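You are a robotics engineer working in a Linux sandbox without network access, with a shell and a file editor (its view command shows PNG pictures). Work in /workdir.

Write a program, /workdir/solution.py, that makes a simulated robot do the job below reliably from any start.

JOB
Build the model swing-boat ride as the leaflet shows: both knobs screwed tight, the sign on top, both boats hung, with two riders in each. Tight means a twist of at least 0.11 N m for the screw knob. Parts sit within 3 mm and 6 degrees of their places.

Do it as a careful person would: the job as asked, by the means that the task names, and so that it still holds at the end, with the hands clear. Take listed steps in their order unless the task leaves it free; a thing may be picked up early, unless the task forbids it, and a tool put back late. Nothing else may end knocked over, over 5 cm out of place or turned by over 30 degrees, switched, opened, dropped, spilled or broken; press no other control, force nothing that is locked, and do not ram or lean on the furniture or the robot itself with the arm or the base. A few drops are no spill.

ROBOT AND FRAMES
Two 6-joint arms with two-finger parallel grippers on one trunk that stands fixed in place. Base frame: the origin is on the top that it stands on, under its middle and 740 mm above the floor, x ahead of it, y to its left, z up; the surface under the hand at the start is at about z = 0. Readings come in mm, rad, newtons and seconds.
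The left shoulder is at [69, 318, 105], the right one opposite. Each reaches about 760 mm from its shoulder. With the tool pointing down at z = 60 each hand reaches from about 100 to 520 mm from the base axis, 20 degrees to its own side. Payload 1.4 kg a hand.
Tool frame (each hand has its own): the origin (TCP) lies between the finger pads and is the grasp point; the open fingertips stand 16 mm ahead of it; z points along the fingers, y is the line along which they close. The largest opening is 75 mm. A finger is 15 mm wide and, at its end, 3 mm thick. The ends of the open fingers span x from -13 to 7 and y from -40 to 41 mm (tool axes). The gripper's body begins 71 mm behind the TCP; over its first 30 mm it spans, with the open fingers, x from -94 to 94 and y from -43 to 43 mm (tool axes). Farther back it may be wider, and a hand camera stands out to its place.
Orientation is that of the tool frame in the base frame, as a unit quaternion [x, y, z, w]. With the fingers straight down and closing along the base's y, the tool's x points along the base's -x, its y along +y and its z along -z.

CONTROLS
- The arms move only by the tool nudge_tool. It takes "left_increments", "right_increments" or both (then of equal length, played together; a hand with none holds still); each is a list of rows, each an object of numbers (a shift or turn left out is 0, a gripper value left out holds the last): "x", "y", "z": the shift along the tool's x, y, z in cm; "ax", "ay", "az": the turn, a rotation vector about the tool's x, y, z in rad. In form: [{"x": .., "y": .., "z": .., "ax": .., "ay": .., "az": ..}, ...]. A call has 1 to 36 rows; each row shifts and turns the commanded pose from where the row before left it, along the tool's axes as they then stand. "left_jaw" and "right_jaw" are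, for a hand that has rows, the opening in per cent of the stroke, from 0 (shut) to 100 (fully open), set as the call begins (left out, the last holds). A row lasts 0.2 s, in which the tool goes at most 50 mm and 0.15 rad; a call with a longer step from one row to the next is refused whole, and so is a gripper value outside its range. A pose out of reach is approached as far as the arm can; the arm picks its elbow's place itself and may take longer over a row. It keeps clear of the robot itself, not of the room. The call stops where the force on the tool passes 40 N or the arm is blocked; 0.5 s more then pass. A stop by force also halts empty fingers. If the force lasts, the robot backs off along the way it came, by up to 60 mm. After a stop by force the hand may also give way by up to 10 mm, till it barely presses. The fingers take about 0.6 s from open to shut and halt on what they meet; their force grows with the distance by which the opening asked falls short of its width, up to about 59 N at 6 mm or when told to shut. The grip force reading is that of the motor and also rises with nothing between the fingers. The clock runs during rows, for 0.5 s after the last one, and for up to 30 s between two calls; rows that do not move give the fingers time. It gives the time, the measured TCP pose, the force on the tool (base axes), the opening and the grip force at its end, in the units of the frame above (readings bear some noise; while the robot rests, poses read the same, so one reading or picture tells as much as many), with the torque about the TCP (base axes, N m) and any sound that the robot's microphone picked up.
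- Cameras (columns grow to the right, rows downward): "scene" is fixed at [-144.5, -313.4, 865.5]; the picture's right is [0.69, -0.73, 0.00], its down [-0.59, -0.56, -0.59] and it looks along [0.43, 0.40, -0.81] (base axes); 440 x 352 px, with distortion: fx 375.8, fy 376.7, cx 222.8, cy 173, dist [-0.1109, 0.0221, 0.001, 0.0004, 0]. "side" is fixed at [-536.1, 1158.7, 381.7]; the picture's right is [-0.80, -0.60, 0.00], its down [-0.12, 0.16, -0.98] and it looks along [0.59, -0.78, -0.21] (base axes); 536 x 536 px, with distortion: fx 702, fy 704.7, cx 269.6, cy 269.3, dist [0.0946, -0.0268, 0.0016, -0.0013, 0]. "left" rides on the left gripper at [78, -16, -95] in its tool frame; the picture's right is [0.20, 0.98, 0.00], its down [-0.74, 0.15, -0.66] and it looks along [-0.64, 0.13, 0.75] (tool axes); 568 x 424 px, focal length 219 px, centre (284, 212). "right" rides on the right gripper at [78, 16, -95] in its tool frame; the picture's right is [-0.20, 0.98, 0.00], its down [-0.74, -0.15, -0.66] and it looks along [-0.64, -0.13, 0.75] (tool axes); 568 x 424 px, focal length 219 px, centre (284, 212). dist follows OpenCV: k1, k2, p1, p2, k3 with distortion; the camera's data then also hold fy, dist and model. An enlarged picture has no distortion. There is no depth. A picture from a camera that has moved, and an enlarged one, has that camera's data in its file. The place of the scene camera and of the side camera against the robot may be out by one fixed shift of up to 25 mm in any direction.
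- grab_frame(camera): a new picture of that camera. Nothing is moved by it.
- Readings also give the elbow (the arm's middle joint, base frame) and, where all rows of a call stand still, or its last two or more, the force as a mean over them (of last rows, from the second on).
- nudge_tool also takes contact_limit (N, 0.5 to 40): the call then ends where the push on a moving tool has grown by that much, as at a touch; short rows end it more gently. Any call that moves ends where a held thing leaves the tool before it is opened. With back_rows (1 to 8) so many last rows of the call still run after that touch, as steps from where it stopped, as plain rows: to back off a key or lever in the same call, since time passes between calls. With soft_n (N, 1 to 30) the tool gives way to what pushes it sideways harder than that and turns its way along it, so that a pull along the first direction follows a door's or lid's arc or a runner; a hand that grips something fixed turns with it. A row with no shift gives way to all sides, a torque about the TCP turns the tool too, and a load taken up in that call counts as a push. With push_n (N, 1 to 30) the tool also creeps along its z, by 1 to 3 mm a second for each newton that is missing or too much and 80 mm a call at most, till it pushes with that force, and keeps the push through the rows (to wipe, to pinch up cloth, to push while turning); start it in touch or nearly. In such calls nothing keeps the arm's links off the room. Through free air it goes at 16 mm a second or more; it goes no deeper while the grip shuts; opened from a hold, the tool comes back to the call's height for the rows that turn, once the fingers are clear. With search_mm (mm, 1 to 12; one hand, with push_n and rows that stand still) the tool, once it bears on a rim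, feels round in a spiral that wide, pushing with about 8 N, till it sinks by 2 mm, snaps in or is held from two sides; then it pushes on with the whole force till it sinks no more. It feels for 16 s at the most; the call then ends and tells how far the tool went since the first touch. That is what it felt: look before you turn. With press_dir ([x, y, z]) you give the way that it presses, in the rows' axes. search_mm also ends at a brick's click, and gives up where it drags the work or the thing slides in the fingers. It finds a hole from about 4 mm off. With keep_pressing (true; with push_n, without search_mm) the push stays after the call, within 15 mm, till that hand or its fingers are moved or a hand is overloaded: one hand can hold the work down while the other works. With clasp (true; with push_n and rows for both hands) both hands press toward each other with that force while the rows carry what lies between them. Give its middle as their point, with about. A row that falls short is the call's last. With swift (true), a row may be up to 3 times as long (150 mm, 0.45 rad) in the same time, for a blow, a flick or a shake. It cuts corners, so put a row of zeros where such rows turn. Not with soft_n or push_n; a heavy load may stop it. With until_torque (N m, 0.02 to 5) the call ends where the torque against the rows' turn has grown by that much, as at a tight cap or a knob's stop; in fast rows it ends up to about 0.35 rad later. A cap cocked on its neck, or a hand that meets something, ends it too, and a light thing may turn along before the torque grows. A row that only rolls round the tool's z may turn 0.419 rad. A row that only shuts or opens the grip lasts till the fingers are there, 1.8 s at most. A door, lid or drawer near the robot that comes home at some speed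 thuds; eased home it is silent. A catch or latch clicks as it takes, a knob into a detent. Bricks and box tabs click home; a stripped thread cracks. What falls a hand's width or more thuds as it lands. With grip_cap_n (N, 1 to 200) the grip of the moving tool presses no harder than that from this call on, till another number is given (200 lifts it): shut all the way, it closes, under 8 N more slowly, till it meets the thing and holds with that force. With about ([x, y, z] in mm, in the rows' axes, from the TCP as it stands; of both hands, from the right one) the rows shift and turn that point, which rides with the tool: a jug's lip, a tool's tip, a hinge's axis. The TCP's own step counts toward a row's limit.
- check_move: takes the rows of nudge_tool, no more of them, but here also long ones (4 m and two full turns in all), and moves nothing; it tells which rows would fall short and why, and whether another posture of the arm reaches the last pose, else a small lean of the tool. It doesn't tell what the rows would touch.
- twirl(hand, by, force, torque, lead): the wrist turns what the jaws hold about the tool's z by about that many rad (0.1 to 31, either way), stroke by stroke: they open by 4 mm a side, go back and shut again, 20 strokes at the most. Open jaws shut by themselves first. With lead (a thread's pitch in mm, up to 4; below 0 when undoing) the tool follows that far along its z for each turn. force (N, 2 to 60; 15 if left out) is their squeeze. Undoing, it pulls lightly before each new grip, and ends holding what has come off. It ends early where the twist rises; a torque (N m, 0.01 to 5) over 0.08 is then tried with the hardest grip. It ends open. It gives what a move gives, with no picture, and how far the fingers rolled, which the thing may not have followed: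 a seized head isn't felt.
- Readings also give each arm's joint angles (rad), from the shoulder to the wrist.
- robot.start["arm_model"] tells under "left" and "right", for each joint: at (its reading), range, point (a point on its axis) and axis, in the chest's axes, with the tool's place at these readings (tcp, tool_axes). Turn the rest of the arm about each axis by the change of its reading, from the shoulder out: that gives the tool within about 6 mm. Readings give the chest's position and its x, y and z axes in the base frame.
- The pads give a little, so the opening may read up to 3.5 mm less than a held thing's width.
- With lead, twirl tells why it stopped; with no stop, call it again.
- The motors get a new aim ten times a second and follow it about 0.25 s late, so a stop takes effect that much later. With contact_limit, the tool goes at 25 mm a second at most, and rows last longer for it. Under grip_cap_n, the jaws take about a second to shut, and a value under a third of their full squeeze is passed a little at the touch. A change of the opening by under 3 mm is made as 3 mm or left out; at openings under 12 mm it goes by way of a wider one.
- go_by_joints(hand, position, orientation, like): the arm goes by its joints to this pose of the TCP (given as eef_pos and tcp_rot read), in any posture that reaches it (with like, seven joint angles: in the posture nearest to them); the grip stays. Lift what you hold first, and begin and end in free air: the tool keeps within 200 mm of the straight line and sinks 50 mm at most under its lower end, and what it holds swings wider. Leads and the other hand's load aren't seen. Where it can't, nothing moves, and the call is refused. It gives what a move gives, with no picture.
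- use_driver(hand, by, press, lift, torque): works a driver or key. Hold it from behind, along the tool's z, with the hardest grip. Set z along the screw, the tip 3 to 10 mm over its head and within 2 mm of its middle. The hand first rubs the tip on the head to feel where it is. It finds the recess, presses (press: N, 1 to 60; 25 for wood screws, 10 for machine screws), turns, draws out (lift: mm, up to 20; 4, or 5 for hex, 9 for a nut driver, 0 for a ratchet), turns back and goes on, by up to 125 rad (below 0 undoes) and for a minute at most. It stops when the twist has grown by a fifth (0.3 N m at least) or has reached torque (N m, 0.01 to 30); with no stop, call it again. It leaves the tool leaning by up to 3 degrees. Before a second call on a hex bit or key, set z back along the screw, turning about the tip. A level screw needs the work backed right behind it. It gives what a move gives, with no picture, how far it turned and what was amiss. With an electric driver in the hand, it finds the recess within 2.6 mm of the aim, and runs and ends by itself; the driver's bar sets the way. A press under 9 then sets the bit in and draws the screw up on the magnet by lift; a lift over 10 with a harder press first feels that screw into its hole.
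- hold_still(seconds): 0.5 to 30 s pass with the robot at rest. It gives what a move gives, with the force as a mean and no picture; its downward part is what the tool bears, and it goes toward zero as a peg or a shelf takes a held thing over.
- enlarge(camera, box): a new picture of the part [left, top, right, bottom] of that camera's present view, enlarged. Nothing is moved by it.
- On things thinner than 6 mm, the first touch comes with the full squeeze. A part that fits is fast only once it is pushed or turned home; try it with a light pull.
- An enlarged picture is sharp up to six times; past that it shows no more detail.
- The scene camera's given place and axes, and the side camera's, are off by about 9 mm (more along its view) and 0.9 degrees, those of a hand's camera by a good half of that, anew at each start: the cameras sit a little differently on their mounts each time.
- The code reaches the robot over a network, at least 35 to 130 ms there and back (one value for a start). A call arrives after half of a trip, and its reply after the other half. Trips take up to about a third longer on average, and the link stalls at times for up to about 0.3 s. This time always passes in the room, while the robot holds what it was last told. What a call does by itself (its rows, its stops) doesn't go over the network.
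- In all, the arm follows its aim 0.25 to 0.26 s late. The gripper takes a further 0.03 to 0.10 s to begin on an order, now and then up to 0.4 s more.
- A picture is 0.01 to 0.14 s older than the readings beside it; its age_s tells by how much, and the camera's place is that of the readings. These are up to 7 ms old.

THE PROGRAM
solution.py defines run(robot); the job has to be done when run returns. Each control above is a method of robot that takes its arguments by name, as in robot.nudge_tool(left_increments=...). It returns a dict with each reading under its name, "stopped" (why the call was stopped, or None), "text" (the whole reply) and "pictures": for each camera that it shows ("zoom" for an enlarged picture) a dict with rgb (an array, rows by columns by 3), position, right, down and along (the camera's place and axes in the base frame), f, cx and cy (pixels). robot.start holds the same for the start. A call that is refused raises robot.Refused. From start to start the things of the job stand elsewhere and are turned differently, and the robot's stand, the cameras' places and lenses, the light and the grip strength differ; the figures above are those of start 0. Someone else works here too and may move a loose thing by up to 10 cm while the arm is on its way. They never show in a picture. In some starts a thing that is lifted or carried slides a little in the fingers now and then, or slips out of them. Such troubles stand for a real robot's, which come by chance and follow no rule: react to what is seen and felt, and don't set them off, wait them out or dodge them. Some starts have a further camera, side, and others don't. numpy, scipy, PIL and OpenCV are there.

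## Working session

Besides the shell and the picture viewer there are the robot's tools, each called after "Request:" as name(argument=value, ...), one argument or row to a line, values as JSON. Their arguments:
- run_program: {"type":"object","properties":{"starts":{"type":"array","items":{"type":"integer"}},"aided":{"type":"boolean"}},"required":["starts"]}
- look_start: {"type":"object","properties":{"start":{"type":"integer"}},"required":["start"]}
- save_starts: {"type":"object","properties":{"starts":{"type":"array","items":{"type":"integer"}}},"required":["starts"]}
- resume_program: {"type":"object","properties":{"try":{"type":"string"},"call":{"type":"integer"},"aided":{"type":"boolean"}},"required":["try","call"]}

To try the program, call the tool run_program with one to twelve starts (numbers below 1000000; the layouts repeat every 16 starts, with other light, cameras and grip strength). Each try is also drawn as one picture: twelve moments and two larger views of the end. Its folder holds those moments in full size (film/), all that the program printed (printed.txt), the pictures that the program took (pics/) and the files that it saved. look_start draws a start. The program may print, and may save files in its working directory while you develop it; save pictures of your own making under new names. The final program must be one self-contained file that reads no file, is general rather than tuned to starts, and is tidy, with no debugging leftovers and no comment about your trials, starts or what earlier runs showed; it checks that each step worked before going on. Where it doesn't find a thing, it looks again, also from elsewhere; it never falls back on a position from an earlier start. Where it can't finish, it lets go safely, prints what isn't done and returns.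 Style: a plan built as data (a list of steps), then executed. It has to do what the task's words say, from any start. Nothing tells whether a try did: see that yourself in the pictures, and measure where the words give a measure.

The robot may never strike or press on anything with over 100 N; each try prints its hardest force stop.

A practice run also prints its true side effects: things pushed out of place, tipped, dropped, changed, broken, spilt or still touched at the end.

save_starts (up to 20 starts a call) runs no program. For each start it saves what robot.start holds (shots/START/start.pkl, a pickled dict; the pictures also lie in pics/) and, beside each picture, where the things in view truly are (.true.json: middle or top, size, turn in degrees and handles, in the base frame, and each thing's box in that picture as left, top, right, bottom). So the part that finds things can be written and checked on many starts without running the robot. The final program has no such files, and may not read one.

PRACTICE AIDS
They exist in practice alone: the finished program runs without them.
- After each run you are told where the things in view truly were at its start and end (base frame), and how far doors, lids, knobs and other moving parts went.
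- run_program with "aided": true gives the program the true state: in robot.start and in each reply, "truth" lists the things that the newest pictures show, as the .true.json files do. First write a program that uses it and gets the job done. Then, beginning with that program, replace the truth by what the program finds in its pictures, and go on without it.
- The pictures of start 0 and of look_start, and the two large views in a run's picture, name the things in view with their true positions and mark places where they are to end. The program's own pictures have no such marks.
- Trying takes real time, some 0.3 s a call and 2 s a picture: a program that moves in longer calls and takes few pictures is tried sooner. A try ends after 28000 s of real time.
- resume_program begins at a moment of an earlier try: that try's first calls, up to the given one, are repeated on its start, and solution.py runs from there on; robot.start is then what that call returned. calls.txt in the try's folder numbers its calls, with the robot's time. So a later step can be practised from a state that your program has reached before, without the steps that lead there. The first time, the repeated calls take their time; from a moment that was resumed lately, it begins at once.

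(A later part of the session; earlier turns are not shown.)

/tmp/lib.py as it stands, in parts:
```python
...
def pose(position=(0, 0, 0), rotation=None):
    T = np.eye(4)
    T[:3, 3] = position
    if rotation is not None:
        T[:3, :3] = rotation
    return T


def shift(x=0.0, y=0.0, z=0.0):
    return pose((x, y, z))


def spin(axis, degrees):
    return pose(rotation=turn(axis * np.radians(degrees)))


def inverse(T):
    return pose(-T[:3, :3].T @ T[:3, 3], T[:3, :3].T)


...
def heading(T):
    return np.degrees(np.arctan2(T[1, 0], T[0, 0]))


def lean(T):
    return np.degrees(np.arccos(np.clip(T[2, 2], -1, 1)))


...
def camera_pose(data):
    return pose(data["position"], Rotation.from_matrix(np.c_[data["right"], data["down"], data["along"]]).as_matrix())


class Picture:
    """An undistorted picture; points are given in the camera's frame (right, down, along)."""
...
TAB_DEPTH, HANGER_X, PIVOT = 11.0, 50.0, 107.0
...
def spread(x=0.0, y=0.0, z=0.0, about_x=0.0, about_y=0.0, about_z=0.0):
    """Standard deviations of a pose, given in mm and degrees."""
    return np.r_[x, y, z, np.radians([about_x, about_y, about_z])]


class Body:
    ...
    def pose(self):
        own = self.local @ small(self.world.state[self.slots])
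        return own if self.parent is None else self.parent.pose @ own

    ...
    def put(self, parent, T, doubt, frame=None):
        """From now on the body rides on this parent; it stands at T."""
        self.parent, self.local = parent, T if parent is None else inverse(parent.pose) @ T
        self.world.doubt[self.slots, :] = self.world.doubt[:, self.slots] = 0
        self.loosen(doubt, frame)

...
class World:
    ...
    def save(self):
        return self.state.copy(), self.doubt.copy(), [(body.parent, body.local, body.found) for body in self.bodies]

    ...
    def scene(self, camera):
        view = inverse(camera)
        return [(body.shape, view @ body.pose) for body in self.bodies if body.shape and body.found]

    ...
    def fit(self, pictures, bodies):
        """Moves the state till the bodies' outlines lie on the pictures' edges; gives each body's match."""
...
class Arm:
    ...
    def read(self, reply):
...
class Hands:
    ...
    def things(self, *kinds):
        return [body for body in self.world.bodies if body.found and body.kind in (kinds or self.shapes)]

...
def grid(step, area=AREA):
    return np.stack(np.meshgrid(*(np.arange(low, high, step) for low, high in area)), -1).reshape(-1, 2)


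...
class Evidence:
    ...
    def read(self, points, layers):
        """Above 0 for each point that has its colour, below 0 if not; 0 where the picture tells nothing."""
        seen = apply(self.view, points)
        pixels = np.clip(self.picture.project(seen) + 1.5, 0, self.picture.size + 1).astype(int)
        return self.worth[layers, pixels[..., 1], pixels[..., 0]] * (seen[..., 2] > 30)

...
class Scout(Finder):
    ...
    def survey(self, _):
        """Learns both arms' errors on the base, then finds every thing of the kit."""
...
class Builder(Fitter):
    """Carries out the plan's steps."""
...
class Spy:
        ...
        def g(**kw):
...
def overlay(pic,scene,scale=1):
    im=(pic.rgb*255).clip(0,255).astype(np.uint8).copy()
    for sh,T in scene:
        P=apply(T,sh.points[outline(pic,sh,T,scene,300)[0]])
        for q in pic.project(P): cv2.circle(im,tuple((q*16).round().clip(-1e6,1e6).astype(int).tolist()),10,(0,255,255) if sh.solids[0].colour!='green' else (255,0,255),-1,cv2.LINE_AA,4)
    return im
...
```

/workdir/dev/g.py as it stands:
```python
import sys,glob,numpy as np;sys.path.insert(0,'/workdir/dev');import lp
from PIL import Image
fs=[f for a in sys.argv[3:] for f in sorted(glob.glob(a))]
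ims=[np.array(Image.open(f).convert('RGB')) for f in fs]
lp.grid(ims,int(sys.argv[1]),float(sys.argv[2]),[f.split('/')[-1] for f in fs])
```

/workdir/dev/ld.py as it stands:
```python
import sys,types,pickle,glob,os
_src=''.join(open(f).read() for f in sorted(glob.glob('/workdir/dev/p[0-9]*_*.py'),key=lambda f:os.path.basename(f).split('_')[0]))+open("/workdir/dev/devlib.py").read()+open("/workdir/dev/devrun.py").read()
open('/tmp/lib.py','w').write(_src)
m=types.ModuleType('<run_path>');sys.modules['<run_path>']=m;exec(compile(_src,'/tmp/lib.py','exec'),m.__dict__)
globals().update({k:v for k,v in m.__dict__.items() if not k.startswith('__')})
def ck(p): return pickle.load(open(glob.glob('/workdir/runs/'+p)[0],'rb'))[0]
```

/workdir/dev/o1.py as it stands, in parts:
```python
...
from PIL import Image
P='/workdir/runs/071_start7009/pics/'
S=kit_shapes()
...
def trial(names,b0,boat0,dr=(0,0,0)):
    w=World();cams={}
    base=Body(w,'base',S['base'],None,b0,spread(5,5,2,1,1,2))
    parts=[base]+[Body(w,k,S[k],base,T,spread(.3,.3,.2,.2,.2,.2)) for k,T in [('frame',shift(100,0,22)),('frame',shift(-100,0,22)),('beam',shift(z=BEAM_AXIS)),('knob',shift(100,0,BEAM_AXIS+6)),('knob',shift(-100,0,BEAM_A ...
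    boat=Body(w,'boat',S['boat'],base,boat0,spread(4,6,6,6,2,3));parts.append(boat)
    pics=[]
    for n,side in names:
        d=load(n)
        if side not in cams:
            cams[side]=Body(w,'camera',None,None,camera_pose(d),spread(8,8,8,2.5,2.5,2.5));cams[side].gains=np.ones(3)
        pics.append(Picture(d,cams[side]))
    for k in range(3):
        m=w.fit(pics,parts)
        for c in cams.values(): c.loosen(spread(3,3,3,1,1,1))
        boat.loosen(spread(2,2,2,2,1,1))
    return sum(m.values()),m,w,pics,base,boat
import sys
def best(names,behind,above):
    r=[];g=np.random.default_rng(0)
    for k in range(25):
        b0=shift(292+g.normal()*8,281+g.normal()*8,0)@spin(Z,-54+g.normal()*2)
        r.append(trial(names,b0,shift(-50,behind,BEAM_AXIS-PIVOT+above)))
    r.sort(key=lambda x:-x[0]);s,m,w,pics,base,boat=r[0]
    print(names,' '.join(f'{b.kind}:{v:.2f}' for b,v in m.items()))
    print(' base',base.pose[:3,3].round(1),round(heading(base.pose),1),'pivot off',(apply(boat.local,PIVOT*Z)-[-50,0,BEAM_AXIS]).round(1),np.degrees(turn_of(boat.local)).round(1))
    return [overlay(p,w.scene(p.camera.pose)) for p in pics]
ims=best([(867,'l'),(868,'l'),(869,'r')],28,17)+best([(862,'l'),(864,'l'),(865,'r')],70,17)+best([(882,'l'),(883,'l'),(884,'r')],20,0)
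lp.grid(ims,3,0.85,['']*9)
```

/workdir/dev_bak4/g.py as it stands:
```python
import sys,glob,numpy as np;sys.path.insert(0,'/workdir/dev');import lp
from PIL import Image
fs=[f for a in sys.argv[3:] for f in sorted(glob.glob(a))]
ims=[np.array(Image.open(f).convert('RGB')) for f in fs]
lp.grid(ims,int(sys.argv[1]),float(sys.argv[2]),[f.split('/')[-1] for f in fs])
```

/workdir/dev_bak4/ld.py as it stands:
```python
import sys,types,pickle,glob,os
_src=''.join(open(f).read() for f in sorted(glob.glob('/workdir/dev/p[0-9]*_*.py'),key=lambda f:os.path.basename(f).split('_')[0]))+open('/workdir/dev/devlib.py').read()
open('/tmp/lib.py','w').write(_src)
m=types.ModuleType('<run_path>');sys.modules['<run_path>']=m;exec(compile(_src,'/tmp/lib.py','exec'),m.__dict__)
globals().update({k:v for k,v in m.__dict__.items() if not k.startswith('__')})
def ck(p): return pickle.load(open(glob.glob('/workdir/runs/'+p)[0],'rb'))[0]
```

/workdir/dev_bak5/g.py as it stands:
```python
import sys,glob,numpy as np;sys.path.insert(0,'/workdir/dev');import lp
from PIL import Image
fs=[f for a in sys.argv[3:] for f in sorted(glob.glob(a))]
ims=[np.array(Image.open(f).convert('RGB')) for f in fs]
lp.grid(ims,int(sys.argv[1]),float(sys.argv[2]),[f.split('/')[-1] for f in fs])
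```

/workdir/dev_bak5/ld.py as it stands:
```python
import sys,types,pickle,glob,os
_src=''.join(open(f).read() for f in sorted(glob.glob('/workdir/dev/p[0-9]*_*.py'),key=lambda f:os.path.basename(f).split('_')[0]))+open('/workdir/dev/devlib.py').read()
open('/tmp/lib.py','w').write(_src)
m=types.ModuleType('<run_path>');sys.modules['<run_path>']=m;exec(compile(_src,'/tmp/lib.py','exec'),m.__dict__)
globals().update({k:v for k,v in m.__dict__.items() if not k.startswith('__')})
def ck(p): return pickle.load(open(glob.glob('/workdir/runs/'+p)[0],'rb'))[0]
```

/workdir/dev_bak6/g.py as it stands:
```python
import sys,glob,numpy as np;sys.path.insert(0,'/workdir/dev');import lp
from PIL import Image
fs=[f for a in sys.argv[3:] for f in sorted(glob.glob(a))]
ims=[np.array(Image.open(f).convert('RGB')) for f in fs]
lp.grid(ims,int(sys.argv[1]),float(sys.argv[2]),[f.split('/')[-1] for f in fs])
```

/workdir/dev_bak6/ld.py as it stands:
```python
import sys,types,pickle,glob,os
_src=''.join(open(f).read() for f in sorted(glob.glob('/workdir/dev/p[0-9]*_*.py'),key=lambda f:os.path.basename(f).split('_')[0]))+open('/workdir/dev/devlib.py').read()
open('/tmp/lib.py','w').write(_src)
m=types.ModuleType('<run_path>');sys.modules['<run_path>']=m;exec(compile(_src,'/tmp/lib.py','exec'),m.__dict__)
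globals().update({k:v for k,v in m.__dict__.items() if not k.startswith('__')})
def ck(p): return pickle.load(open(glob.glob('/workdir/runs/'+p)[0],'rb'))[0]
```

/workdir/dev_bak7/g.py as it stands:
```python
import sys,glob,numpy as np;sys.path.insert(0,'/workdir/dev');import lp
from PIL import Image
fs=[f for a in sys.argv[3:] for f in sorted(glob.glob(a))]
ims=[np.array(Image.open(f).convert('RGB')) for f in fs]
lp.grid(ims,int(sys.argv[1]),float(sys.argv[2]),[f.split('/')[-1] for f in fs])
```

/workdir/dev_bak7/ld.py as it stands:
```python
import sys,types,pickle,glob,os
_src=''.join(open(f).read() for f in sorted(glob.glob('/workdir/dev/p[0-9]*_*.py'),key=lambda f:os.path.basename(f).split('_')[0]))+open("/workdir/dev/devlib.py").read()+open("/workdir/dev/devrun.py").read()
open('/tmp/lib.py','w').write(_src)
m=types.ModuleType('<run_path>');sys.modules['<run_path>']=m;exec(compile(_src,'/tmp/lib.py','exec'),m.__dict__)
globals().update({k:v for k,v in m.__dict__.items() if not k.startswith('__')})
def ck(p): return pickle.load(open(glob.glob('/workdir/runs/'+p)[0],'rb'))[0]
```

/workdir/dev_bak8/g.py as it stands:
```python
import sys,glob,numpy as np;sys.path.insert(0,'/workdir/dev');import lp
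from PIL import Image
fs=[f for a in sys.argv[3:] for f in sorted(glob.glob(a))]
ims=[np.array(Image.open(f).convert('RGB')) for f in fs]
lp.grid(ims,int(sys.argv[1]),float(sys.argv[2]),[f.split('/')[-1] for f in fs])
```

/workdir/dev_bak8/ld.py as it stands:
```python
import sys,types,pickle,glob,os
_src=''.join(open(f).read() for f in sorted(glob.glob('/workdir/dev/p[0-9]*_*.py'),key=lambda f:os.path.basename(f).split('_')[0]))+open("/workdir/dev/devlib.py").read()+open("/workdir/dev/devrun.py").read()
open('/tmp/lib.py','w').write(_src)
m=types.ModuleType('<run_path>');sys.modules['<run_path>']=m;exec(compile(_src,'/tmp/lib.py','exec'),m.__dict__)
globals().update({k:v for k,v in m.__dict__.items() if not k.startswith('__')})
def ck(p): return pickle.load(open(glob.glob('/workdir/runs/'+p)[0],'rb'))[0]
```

```bash
cd /workdir; ls runs/071_start7009/pics | grep -E "(left|right).png" | head -40 | tr '\n' ' '; head -60 runs/071_start7009/calls.txt | tr '\n' ';'; cat dev/p3_kin.py | head -40
```

```text
000_left.png 000_right.png 007_left.png 011_left.png 015_left.png 019_right.png 023_left.png 027_right.png 031_left.png 035_left.png 039_right.png 044_left.png 051_left.png 057_left.png 064_left.png 067_left.png 071_left.png 076_left.png 086_left.png 090_left.png 095_left.png 105_left.png 110_left.png 115_left.png 120_left.png 127_left.png 128_right.png 132_left.png 141_left.png 148_left.png 156_left.png 161_left.png 165_left.png 170_left.png 174_left.png 184_left.png 191_left.png 197_left.png 202_left.png 207_left.png 1 3.5 s nudge_tool;2 6.9 s nudge_tool;3 10.9 s nudge_tool;4 12.3 s nudge_tool;5 12.4 s grab_frame;6 16.8 s nudge_tool;7 18.5 s nudge_tool;8 18.6 s grab_frame;9 24.2 s nudge_tool;10 25.6 s nudge_tool;11 25.7 s grab_frame;12 37.0 s nudge_tool;13 38.7 s nudge_tool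;14 38.8 s grab_frame;15 49.0 s nudge_tool;16 50.0 s nudge_tool;17 50.1 s grab_frame;18 54.9 s nudge_tool;19 56.9 s nudge_tool;20 57.0 s grab_frame;21 63.4 s nudge_tool;22 64.8 s nudge_tool;23 64.9 s grab_frame;24 70.0 s nudge_tool;25 71.6 s nudge_tool;26 71.7 s grab_frame;27 76.0 s nudge_tool;28 78.4 s nudge_tool;29 78.5 s grab_frame;30 87.0 s nudge_tool;31 89.0 s nudge_tool;32 90.0 s nudge_tool;33 90.1 s grab_frame;34 94.9 s nudge_tool;35 101.2 s nudge_tool;36 102.8 s nudge_tool;37 103.5 s nudge_tool;38 103.6 s grab_frame;39 103.8 s enlarge;40 105.2 s nudge_tool;41 105.3 s enlarge;42 106.5 s nudge_tool;43 106.6 s grab_frame;44 106.7 s enlarge;45 107.8 s nudge_tool;46 113.2 s nudge_tool;47 114.2 s nudge_tool;48 115.5 s nudge_tool;49 115.5 s grab_frame;50 115.6 s enlarge;51 117.6 s nudge_tool;52 117.7 s grab_frame;53 122.1 s nudge_tool;54 122.9 s nudge_tool;55 123.0 s grab_frame;56 123.1 s enlarge;57 124.6 s nudge_tool;58 124.7 s enlarge;59 125.9 s nudge_tool;60 126.0 s grab_frame;

# ---------------------------------------------------------------- the arms' kinematics

JOINTS = [0, 1, 3, 4, 5, 6]
DOWN = np.diag([-1.0, 1.0, -1.0, 1.0])


def tool_pose(position, azimuth, tilt):
    """Fingers closing level, leaning from straight down toward the azimuth by the tilt (degrees)."""
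    return pose(position) @ spin(Z, azimuth) @ spin(Y, -tilt) @ DOWN


def wrap(angle):
    return (angle + np.pi) % (2 * np.pi) - np.pi


class Kinematics:
    """One arm as its motors read it: a turning base, three parallel hinges and a two-joint wrist."""

    def __init__(self, model, chest):
        self.at = np.array(model["at"])[JOINTS]
        self.low, self.high = np.array(model["range"])[JOINTS].T
        self.points = np.array(model["point"])[JOINTS] + chest
        self.axes = unit(np.array(model["axis"])[JOINTS])
        tool_axes = Rotation.from_matrix(np.transpose(model["tool_axes"])).as_matrix()
        self.tool = pose(np.add(model["tcp"], chest), tool_axes)
        self.crosses = np.cross(self.axes[:, None], -np.eye(3))
        along = np.linalg.lstsq(np.c_[self.axes[4], -self.axes[5]], self.points[5] - self.points[4], rcond=None)[0]
        wrist = self.points[4] + along[0] * self.axes[4]
        self.wrist = apply(inverse(self.tool), wrist)
        self.roll_axis, self.bend_axis = self.axes[5] @ self.tool[:3, :3], self.axes[4] @ self.tool[:3, :3]
        out = np.cross(self.axes[1], Z)
        self.azimuth = np.arctan2(out[1], out[0])
        flat = lambda v: v @ out + 1j * v[..., 2]
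        chain = flat(np.vstack([self.points[1:4], wrist]) - self.points[0])
        self.shoulder, self.links = chain[0], np.diff(chain)
        self.bend_way = np.sign(np.cross(self.axes[4], self.axes[5]) @ self.axes[1])
        self.roll_way = flat(self.axes[5])
        self.bend = np.arcsin(self.axes[5] @ self.axes[1])
```

```bash
cd /workdir/dev; cat > rp.py <<'E'
from ld import *
import json,lp
from PIL import Image
def load(f):
    d=json.load(open(f[:-4]+'.json'));d['rgb']=np.array(Image.open(f).convert('RGB'));return d
class R:
    Refused=KeyError
    def __init__(s,st): s.start=pickle.load(open(f'/workdir/shots/{st}/start.pkl','rb'));s.n=0;s.truth=None
class Replay(Builder):
    def __init__(s,run,st):
        super().__init__(R(st));s.files=[f for f in sorted(glob.glob(f'/workdir/runs/{run}_start{st}/pics/*.png')) if f.endswith(('left.png','right.png')) and '/000' not in f]
        s.mounted={a.name:a.camera.local.copy() for a in s.arms};s.ims=[]
    def rise(s,_): pass
    def at(s,f):
        arm=s.left if f.endswith('left.png') else s.right;d=load(f);T=camera_pose(d)@inverse(s.mounted[arm.name])
        arm.read({arm.name+'_eef_pos':T[:3,3],arm.name+'_tcp_rot':Rotation.from_matrix(T[:3,:3]).as_quat(),arm.name+'_gripper_width':arm.width,arm.name+'_joint angles':np.zeros(7)})
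        s.now=f.split('/')[-1];return arm,Picture(d,arm.camera)
    def views(s,arms,interest,most):
        for _ in range(most): yield s.at(s.files.pop(0))
    def adopt(s,picture,body,guess,least,anew=True):
        w=s.world;fit=w.fit;log=[]
        def spy(p,b): m=fit(p,b);log.append((round(heading(body.pose)),round(lean(body.pose)),round(m.get(body,0),2)));return m
        w.fit=spy;r=super().adopt(picture,body,guess,least,anew);del w.fit
        if body.kind=='boat': print(s.now,'adopt',guess[:3,3].round(),round(lean(guess)),log,round(least,2),r,round(heading(body.pose)))
        if r and body.kind=='boat': s.ims.append(overlay(picture,w.scene(picture.camera.pose)))
        return r
    def scan(s,picture,extra=()):
        m=super().scan(picture,extra);print(s.now,[(b.pose[:2,3].round().tolist(),round(heading(b.pose)),round(m.get(b,-1),2)) for b in s.things('boat')]);return m
if __name__=='__main__':
    import sys
    B=Replay(sys.argv[1],int(sys.argv[2]));B.survey(None);lp.grid(B.ims,2,1.2,['']*len(B.ims))
    for c in ('scene','side'):
        print([(t['centre'],t.get('yaw')) for t in json.load(open(f'/workdir/shots/{sys.argv[2]}/pics/000_{c}.true.json')) if 'boat' in t['name']])
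E
time python3 rp.py 071 7009 2>&1 | tail -40
```

```text
011_left.png []
015_left.png adopt [348. -44.  20.] 0 [(-89, 0, np.float64(0.84)), (91, 0, np.float64(0.71))] 0.58 True -89
015_left.png adopt [256. 316.  22.] 0 [(-12, 0, np.float64(0.0)), (168, 0, np.float64(0.0))] 0.58 False 0
015_left.png adopt [336.  64.  20.] 0 [(-86, 0, np.float64(0.64)), (93, 0, np.float64(0.65))] 0.58 True -86
015_left.png [([359.0, -32.0], -86, -1), ([353.0, 68.0], -86, -1)]
019_right.png [([353.0, -37.0], -88, -1), ([349.0, 63.0], -87, np.float64(0.33))]
023_left.png [([353.0, -37.0], -88, -1), ([349.0, 62.0], -87, -1)]
027_right.png [([351.0, -35.0], -88, np.float64(0.74)), ([347.0, 65.0], -87, np.float64(0.64))]
031_left.png [([348.0, -38.0], -88, np.float64(0.87)), ([344.0, 62.0], -88, np.float64(0.87))]
035_left.png [([348.0, -37.0], -87, -1), ([344.0, 63.0], -87, -1)]
039_right.png [([346.0, -42.0], -88, np.float64(0.86)), ([342.0, 58.0], -88, np.float64(0.74))]
044_left.png [([343.0, -42.0], -88, np.float64(0.94)), ([339.0, 58.0], -88, np.float64(0.91))]
051_left.png [([344.0, -42.0], -88, np.float64(0.98)), ([340.0, 58.0], -88, np.float64(0.73))]
057_left.png [([344.0, -42.0], -88, -1), ([340.0, 59.0], -88, np.float64(0.75))]
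064_left.png [([344.0, -43.0], -88, -1), ([340.0, 58.0], -88, np.float64(0.95))]
067_left.png [([344.0, -44.0], -88, -1), ([341.0, 57.0], -88, np.float64(0.97))]
Traceback (most recent call last):
  File "/workdir/dev/rp.py", line 33, in <module>
    print([(t['centre'],t.get('yaw')) for t in json.load(open(f'/workdir/shots/{sys.argv[2]}/pics/000_{c}.true.json')) if 'boat' in t['name']])
                                                                                                                                    ~^^^^^^^^
TypeError: string indices must be integers, not 'str'
real	0m19.672s
user	0m35.515s
sys	0m1.336s
```

```bash
cd /workdir/dev; cat > o2.py <<'E'
from rp import *
B=Replay('071',7009);B.files=B.files[:9]+B.files[8:9]*14
B.survey(None)
B.base.put(None,shift(290,280,0)@spin(Z,-55),spread(10,10,.05,.02,.02,5))
for t in B.things('frame','beam','knob'): t.found=False;t.kind='x';t.shape=None
B.ims=[]
P='/workdir/runs/071_start7009/pics/'
for f in ['727_left','732_left','734_left','737_left','744_left','745_right','749_left','756_left','762_left','770_left','773_left','780_left','787_left','788_right','792_left','796_left','806_left','815_right','818_right','823_right']:
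    arm,p=B.at(P+f+'.png');B.scan(p)
E
python3 o2.py 2>&1 | tail -32;  P=../runs/071_start7009/pics; python3 g.py 4 0.6 $P/7[2-9]?_left.png $P/7[2-9]?_right.png $P/806_left.png | tail -1
```

```text
039_right.png [([343.0, -45.0], -87, np.float64(0.87)), ([338.0, 55.0], -87, np.float64(0.74))]
039_right.png [([343.0, -45.0], -87, np.float64(0.87)), ([338.0, 55.0], -87, np.float64(0.74))]
039_right.png [([343.0, -45.0], -87, np.float64(0.87)), ([338.0, 55.0], -87, np.float64(0.73))]
039_right.png [([343.0, -46.0], -87, np.float64(0.87)), ([338.0, 55.0], -87, np.float64(0.74))]
039_right.png [([343.0, -46.0], -87, np.float64(0.87)), ([338.0, 55.0], -87, np.float64(0.74))]
727_left.png [([344.0, -45.0], -87, np.float64(0.55)), ([339.0, 55.0], -87, np.float64(0.82))]
732_left.png [([343.0, -45.0], -87, np.float64(0.16)), ([338.0, 55.0], -88, np.float64(0.64))]
734_left.png [([343.0, -45.0], -87, np.float64(0.2)), ([338.0, 55.0], -88, np.float64(0.74))]
737_left.png [([343.0, -45.0], -87, np.float64(0.56)), ([338.0, 55.0], -88, np.float64(0.83))]
744_left.png [([344.0, -46.0], -87, np.float64(0.63)), ([339.0, 55.0], -88, np.float64(0.74))]
745_right.png [([343.0, -46.0], -87, np.float64(0.67)), ([339.0, 55.0], -88, np.float64(0.66))]
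749_left.png [([343.0, -46.0], -88, np.float64(0.6)), ([339.0, 54.0], -88, np.float64(0.69))]
756_left.png [([343.0, -46.0], -88, np.float64(0.63)), ([338.0, 54.0], -88, np.float64(0.71))]
762_left.png [([343.0, -46.0], -88, np.float64(0.68)), ([339.0, 54.0], -88, np.float64(0.84))]
770_left.png [([343.0, -46.0], -88, np.float64(0.79)), ([339.0, 54.0], -88, np.float64(0.83))]
773_left.png [([343.0, -46.0], -88, np.float64(0.8)), ([339.0, 54.0], -88, np.float64(0.76))]
780_left.png [([343.0, -46.0], -88, np.float64(0.15)), ([339.0, 54.0], -88, np.float64(0.82))]
787_left.png [([343.0, -46.0], -88, -1), ([339.0, 54.0], -88, -1)]
788_right.png [([339.0, 54.0], -88, np.float64(0.79))]
792_left.png adopt [336. 264.  22.] 0 [(-62, 0, np.float64(0.12)), (118, 0, np.float64(0.11))] 0.58 False -88
792_left.png adopt [355. 258.  40.] 96 [(-56, 97, np.float64(0.08)), (124, 97, np.float64(0.09))] 0.58 False -88
792_left.png [([339.0, 54.0], -88, -1)]
796_left.png adopt [312. 248.  22.] 0 [(-61, 0, np.float64(0.15)), (121, 0, np.float64(0.09))] 0.58 False -88
796_left.png adopt [343. 250.  40.] 96 [(-63, 96, np.float64(0.09)), (119, 97, np.float64(0.08))] 0.58 False -88
796_left.png [([339.0, 54.0], -88, -1)]
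806_left.png adopt [300. 236.  22.] 0 [(-58, 0, np.float64(0.17)), (121, 0, np.float64(0.16))] 0.58 False -88
806_left.png adopt [344. 268.  22.] 0 [(-56, 0, np.float64(0.24)), (122, 0, np.float64(0.25))] 0.58 False -88
806_left.png adopt [343. 246.  40.] 96 [(-64, 95, np.float64(0.12)), (117, 95, np.float64(0.1))] 0.58 False -88
806_left.png [([339.0, 54.0], -88, -1)]
815_right.png [([339.0, 54.0], -88, np.float64(0.76))]
818_right.png [([339.0, 54.0], -88, np.float64(0.59))]
823_right.png [([339.0, 54.0], -88, np.float64(0.58))]
```

View /tmp/m.png

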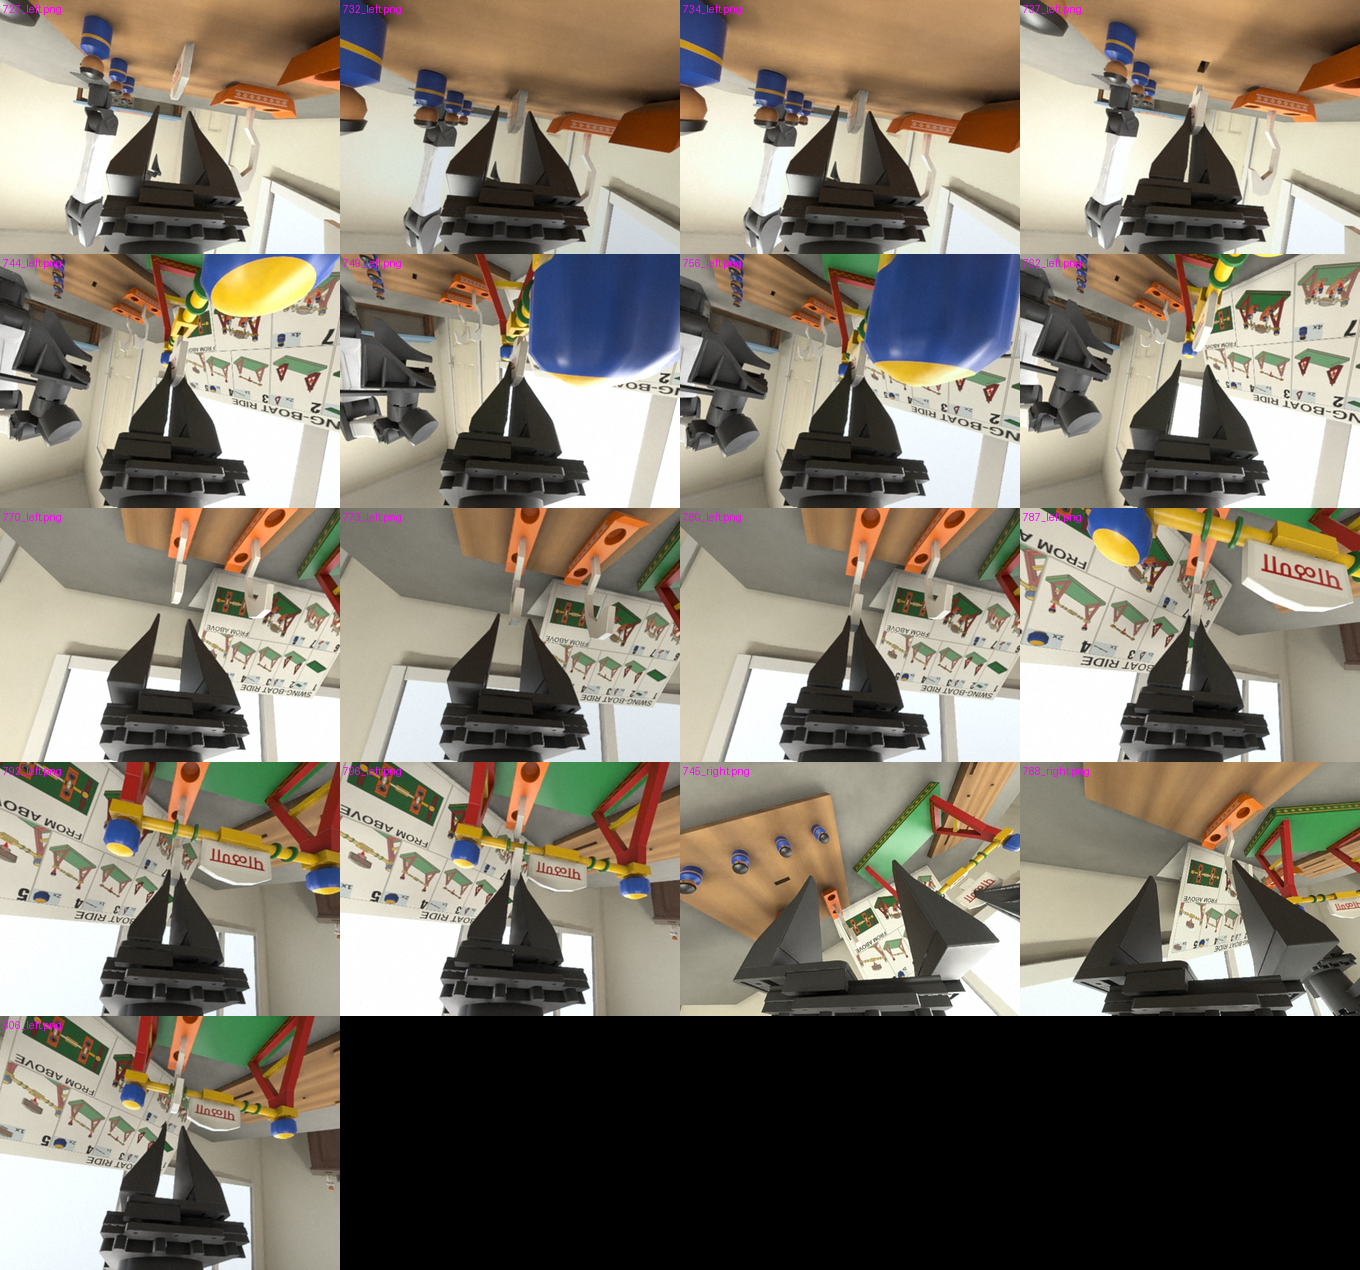

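```bash
cd /workdir/dev; cat > /tmp/e.py <<'E'
s=open('o1.py').read()
s=s[:s.index('ims=best(')].replace("def best(names,behind,above):","def best(names,behind,above,fl):").replace("BEAM_AXIS-PIVOT+above)))","BEAM_AXIS-PIVOT+above)@spin(Z,fl)))").replace("range(25)","range(3)").replace("292+g.normal()*8,281+g.normal()*8","282+g.normal()*2,274+g.normal()*2").replace("-54+g.normal()*2","-55.5+g.normal()*.5")
s+='''
ims=[]
for fl in (0,180):
    for n,b in (([(862,'l'),(864,'l'),(865,'r')],70),([(867,'l'),(868,'l'),(869,'r')],28)): ims+=best(n,b,17,fl)[1:]
lp.grid(ims,4,0.62,['']*8)
'''
open('o3.py','w').write(s)
E
python3 /tmp/e.py; python3 o3.py; cp /tmp/m.png /tmp/m1.png
cd /workdir; cat runs/071_start7002/printed.txt | head -4; ls runs/071_start7002/pics | grep -E "png" | tail -75 | tr '\n' ' '
```

```text
[(862, 'l'), (864, 'l'), (865, 'r')] frame:0.90 beam:0.92 knob:0.90 sign:0.86 boat:0.24
 base [282.9 273.6   0. ] -56.5 pivot off [-0.4 71.3 11.8] [-5.5 -0.3  1.7]
[(867, 'l'), (868, 'l'), (869, 'r')] base:0.94 frame:0.96 frame:0.72 beam:0.86 knob:0.89 knob:0.87 sign:0.81 boat:0.49
 base [283.2 273.6   0.1] -56.4 pivot off [ 0.3 27.7 16.7] [-0.  -0.2 -0.5]
[(862, 'l'), (864, 'l'), (865, 'r')] frame:0.90 beam:0.92 knob:0.91 sign:0.86 boat:0.56
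 base [282.  273.1   0.2] -55.8 pivot off [ 1.  69.1 12.7] [ -1.5   8.  179.5]
[(867, 'l'), (868, 'l'), (869, 'r')] base:0.93 frame:0.96 frame:0.71 beam:0.85 knob:0.89 knob:0.87 sign:0.80 boat:0.62
 base [283.1 273.5   0.1] -56.4 pivot off [ 0.5 27.6 16.7] [ -0.2  -0.2 179.6]
mount left boat: the left arm stopped: stopped in row 7 (left hand): the held thing left the tool; the commanded pose is now the measured one
mount left boat: no loose boat is found
mount left boat: no loose boat is found
mount left boat: no loose boat is found
723_zoom.png 724_zoom.png 726_left.png 727_zoom.png 728_zoom.png 731_left.png 732_zoom.png 733_zoom.png 738_zoom.png 739_zoom.png 743_left.png 744_zoom.png 745_zoom.png 751_left.png 752_zoom.png 755_left.png 756_zoom.png 758_zoom.png 762_zoom.png 768_left.png 771_right.png 774_right.png 778_left.png 781_left.png 784_right.png 787_left.png 790_left.png 793_left.png 796_right.png 799_left.png 802_right.png 805_left.png 809_right.png 812_left.png 815_left.png 818_right.png 821_left.png 824_right.png 827_left.png 830_left.png 833_right.png 836_right.png 839_left.png 842_left.png 846_right.png 849_right.png 852_left.png 855_left.png 858_right.png 861_left.png 864_left.png 867_right.png 870_left.png 873_right.png 876_left.png 879_left.png 882_right.png 886_right.png 889_left.png 892_left.png 895_right.png 898_right.png 901_left.png 904_left.png 907_right.png 910_right.png 913_left.png 916_left.png 919_right.png 922_left.png 925_right.png 929_left.png 932_left.png 935_right.png 938_left.png 
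```

View /tmp/m1.png

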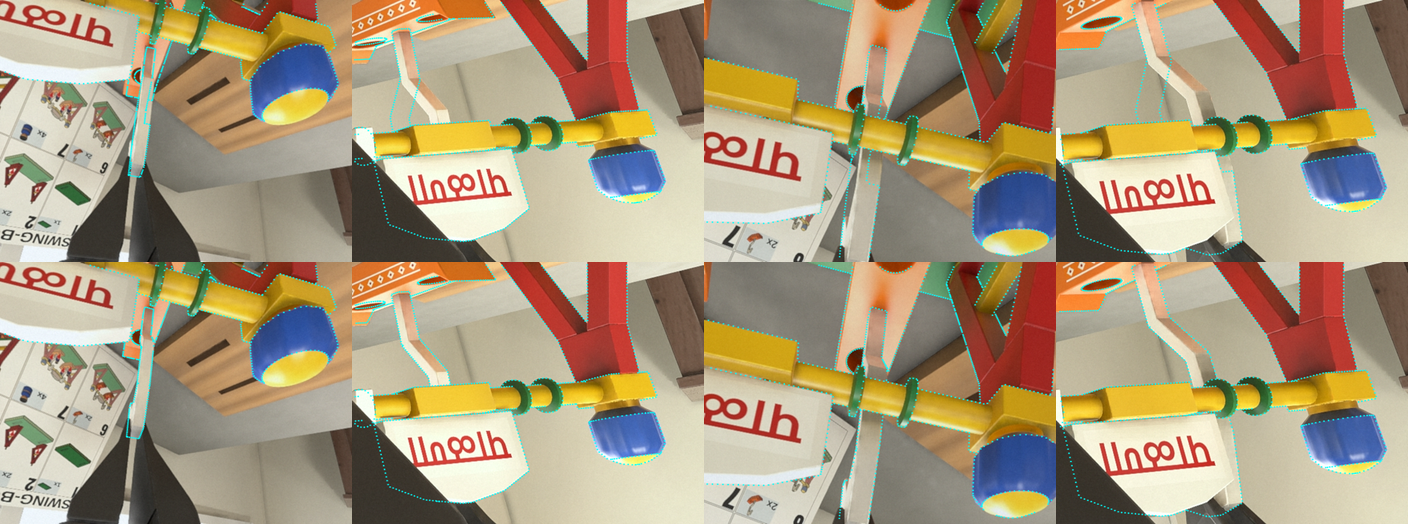

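```bash
cd /workdir/dev; P=../runs/071_start7002/pics; python3 g.py 3 0.83 $P/755_left.png $P/768_left.png $P/771_right.png $P/774_right.png $P/778_left.png $P/781_left.png $P/784_right.png $P/787_left.png $P/796_right.png
```

```text
(no output)
```

View /tmp/m.png

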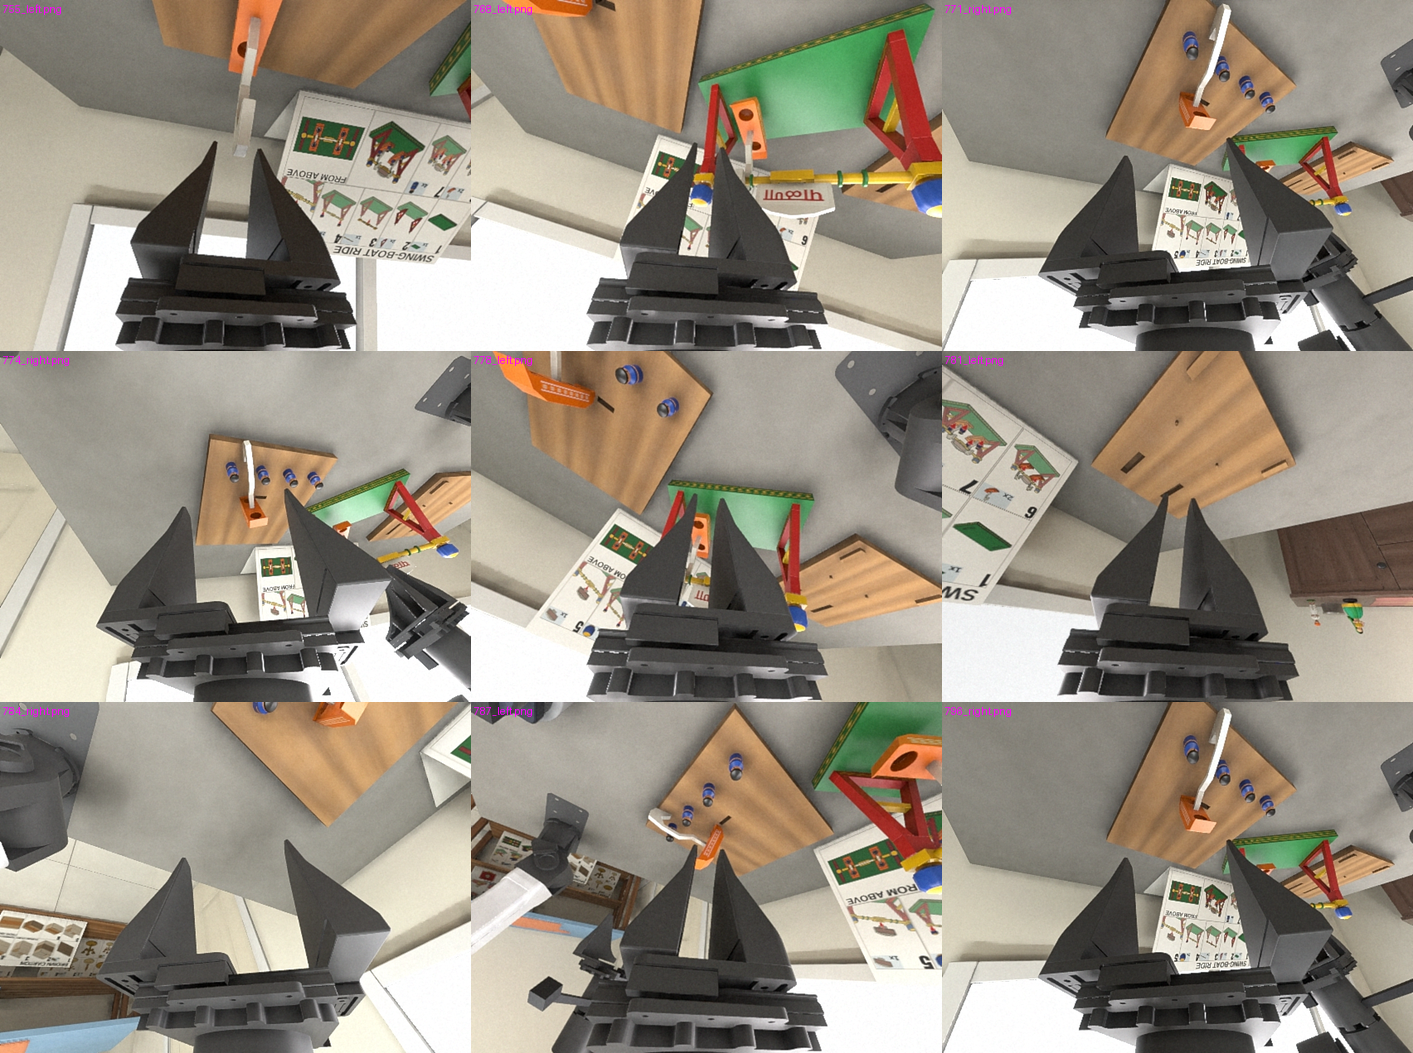

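```bash
cd /workdir/dev; ls ../runs/071_start7002/pics | grep -E "(left|right).png" | head -14 | tr '\n' ' '; cat > o4.py <<'E'
from rp import *
B=Replay('071',7002);n=8;B.files=B.files[:n]+B.files[n-1:n]*14
B.adopt=lambda *a,**k: Builder.adopt(B,*a,**k);B.scan=lambda *a: Builder.scan(B,*a)
B.survey(None)
for t in B.things(): print(t.kind,t.pose[:3,3].round(),round(heading(t.pose)))
del B.adopt,B.scan
pickle.dump(B,open('/tmp/b7002.pkl','wb'))
E
python3 o4.py; python3 - <<'E'
from PIL import Image
P='/workdir/runs/071_start7002/pics/'
im=Image.new('RGB',(1500,1000))
for k,(f,b) in enumerate([('771_right',(230,0,400,170)),('774_right',(230,80,400,250)),('787_left',(190,70,360,240)),('778_left',(0,0,220,220))]):
    im.paste(Image.open(P+f+'.png').crop(b).resize((500,500),Image.LANCZOS),(k%3*500,k//3*500))
import glob
f=sorted(glob.glob('/workdir/runs/071_start7002/film/*'));print(f)
im.paste(Image.open(f[-3]).resize((500,500)),(500,500))
im.save('/tmp/m.png')
E
```

```text
000_left.png 000_right.png 007_left.png 011_left.png 015_left.png 019_right.png 023_left.png 027_right.png 031_left.png 035_left.png 039_left.png 045_left.png 051_left.png 059_left.png base [316. 285.   0.] -70
board [299. 590.   0.] -79
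board [329.  -6.  -0.] -89
frame [386. 536.  20.] -79
frame [367. 635.  20.] -79
beam [190. 568.  35.] -79
boat [399. -35.  20.] -89
boat [397.  66.  20.] -89
knob [272. 513.  20.] -177
knob [253. 611.  20.] -179
rider [227.  22.  20.] 179
rider [225.  78.  20.] -180
rider [228. -33.  20.] 179
rider [229. -89.  20.] -180
sign [293.  -7.  20.] -89
['/workdir/runs/071_start7002/film/00_0s.png', '/workdir/runs/071_start7002/film/01_43s.png', '/workdir/runs/071_start7002/film/02_102s.png', '/workdir/runs/071_start7002/film/03_159s.png', '/workdir/runs/071_start7002/film/04_227s.png', '/workdir/runs/071_start7002/film/05_367s.png', '/workdir/runs/071_start7002/film/06_523s.png', '/workdir/runs/071_start7002/film/07_824s.png', '/workdir/runs/071_start7002/film/08_971s.png', '/workdir/runs/071_start7002/film/09_1138s.png', '/workdir/runs/071_start7002/film/10_1406s.png', '/workdir/runs/071_start7002/film/11_1606s.png']
```

View /tmp/m.png

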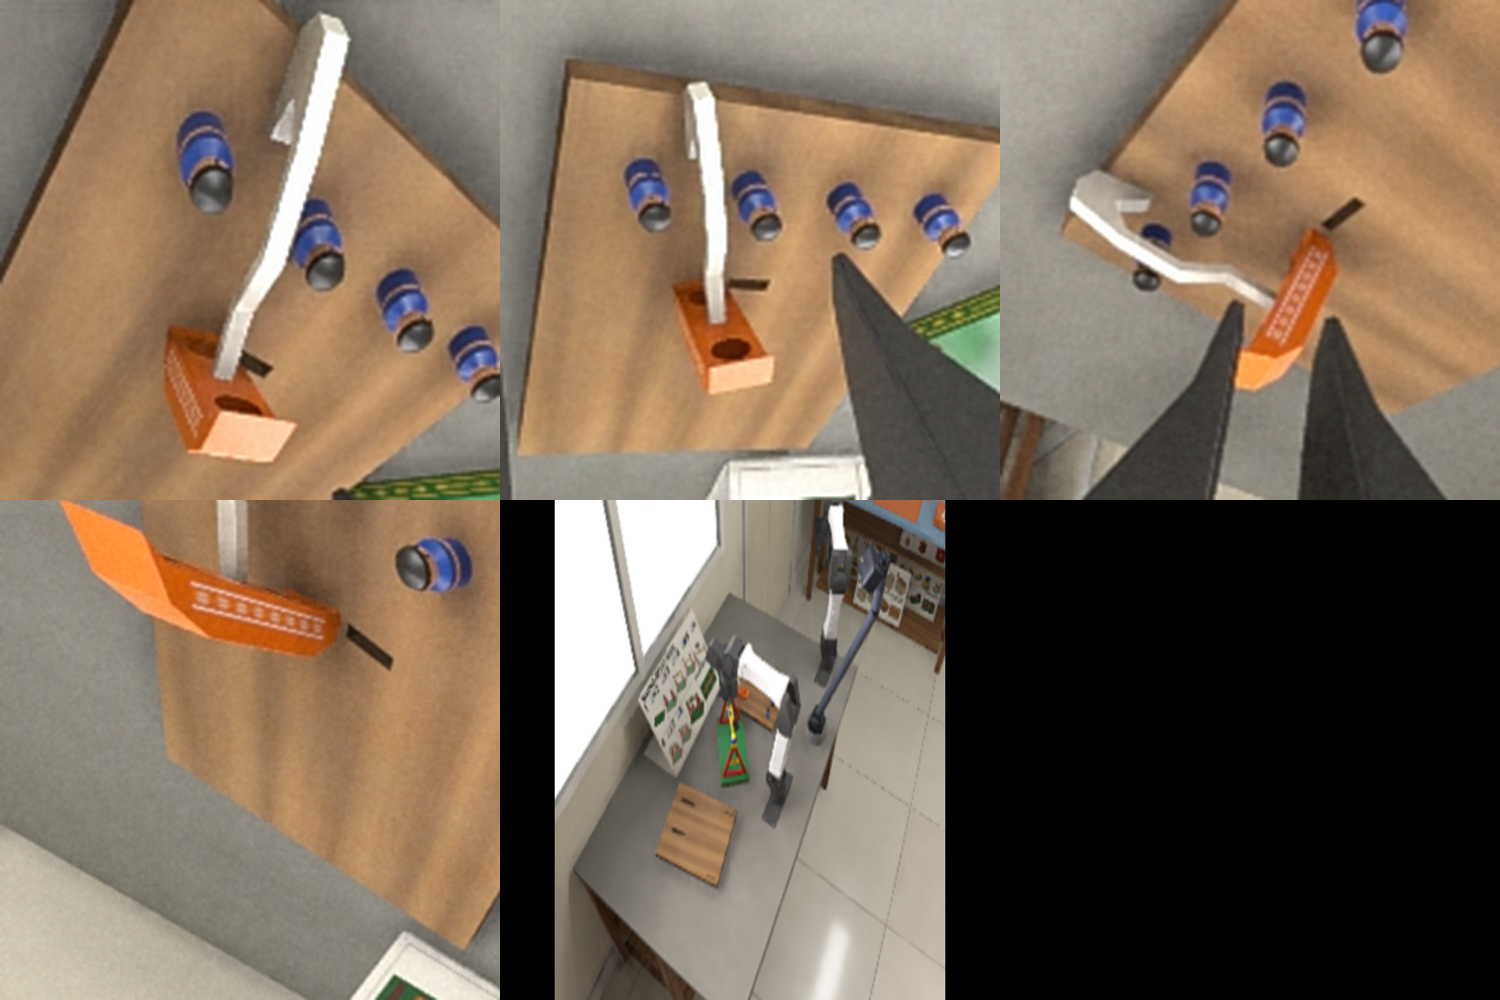

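```bash
cd /workdir; for s in 7004 7008 7011; do echo == $s; cat runs/071_start$s/printed.txt; done; awk '{t=$2; if (t-p>9) print $0, "gap", t-p; p=t}' runs/071_start7011/calls.txt | head -30; ls runs/071_start7011/pics | grep -E "(left|right).png" | sed -n 25,75p | tr '\n' ' '
```

```text
== 7004
mount far rider of the left boat: the rider can't be brought to its place as it is held
mount near rider of the left boat: the right arm has no room
mount near rider of the left boat: the right arm has no room
The ride is built.
== 7008
mount far rider of the left boat: the rider can't be brought to its place as it is held
mount far rider of the left boat: the rider can't be brought to its place as it is held
The ride is built.
== 7011
mount right knob: the left arm has no room
mount right knob: the left arm has no room
mount right knob: the left arm has no room
mount right knob: the left arm has no room
mount right knob: the left arm has no room
mount near rider of the left boat: the rider can't be brought to its place as it is held
The ride is built.
1009_right.png 1015_left.png 1018_left.png 101_left.png 1027_left.png 1036_left.png 1040_left.png 1043_left.png 1055_left.png 1056_right.png 1062_right.png 1074_left.png 1081_right.png 113_left.png 120_left.png 127_left.png 132_left.png 137_left.png 145_left.png 146_right.png 150_left.png 162_left.png 168_left.png 175_left.png 180_left.png 184_left.png 191_left.png 192_right.png 203_left.png 209_left.png 215_left.png 221_left.png 225_left.png 229_left.png 238_left.png 242_left.png 248_left.png 252_left.png 256_left.png 265_left.png 269_left.png 274_left.png 278_left.png 282_left.png 298_left.png 309_left.png 314_left.png 456_left.png 457_right.png 459_left.png 460_right.png 
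```

```bash
cd /workdir/dev; P=../runs/071_start7011/pics; sed -n 170,300p ../runs/071_start7011/calls.txt | awk '{printf "%s %s %s; ", $1,$2,substr($4,1,2)}'; python3 g.py 4 0.6 $P/2[0-9][0-9]_left.png $P/309_left.png
```

```text
170 278.2 nu; 171 284.9 nu; 172 285.1 gr; 173 285.2 en; 174 285.4 en; 175 286.9 nu; 176 288.0 nu; 177 290.6 nu; 178 290.8 gr; 179 290.9 en; 180 291.1 en; 181 297.1 nu; 182 298.6 nu; 183 299.6 nu; 184 299.8 gr; 185 300.0 en; 186 301.5 nu; 187 301.7 en; 188 302.8 nu; 189 302.9 gr; 190 303.0 en; 191 304.2 nu; 192 306.6 nu; 193 306.8 gr; 194 306.9 en; 195 312.1 nu; 196 313.4 nu; 197 313.6 gr; 198 313.8 en; 199 316.1 nu; 200 316.3 en; 201 317.5 nu; 202 318.6 nu; 203 319.6 nu; 204 322.2 nu; 205 322.4 gr; 206 326.8 nu; 207 328.7 nu; 208 329.7 nu; 209 329.9 gr; 210 330.1 en; 211 331.6 nu; 212 331.8 en; 213 333.1 nu; 214 333.2 gr; 215 333.4 en; 216 334.7 nu; 217 337.2 nu; 218 337.4 gr; 219 337.5 en; 220 340.6 nu; 221 341.8 nu; 222 341.9 gr; 223 342.2 en; 224 344.7 nu; 225 344.8 en; 226 346.2 nu; 227 347.3 nu; 228 348.3 nu; 229 351.0 nu; 230 351.2 gr; 231 355.1 nu; 232 356.3 nu; 233 357.4 nu; 234 357.5 gr; 235 357.8 en; 236 359.2 nu; 237 359.4 en; 238 360.7 nu; 239 360.9 gr; 240 361.0 en; 241 362.7 nu; 242 365.1 nu; 243 365.3 gr; 244 365.4 en; 245 368.0 nu; 246 369.1 nu; 247 369.7 gr; 248 370.0 en; 249 370.2 en; 250 371.4 nu; 251 371.6 en; 252 371.7 en; 253 372.7 nu; 254 373.5 nu; 255 374.9 nu; 256 381.6 nu; 257 381.8 en; 258 382.0 en; 259 383.2 nu; 260 384.2 nu; 261 388.1 nu; 262 388.2 gr; 263 388.4 en; 264 388.5 en; 265 395.9 nu; 266 397.5 nu; 267 398.4 nu; 268 403.8 nu; 269 405.0 nu; 270 410.1 nu; 271 411.6 nu; 272 411.7 gr; 273 411.9 en; 274 413.4 nu; 275 413.6 en; 276 415.1 nu; 277 415.2 gr; 278 415.4 en; 279 417.4 nu; 280 424.1 nu; 281 424.9 nu;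 282 426.0 nu; 283 432.8 nu; 284 432.9 en; 285 433.8 nu; 286 435.6 nu; 287 442.3 nu; 288 443.2 nu; 289 444.2 nu; 290 451.0 nu; 291 451.1 en; 292 453.1 nu; 293 459.7 nu; 294 460.6 nu; 295 461.6 nu; 296 468.3 nu; 297 468.4 en; 298 469.3 nu; 299 471.0 nu; 300 477.7 nu; 
```

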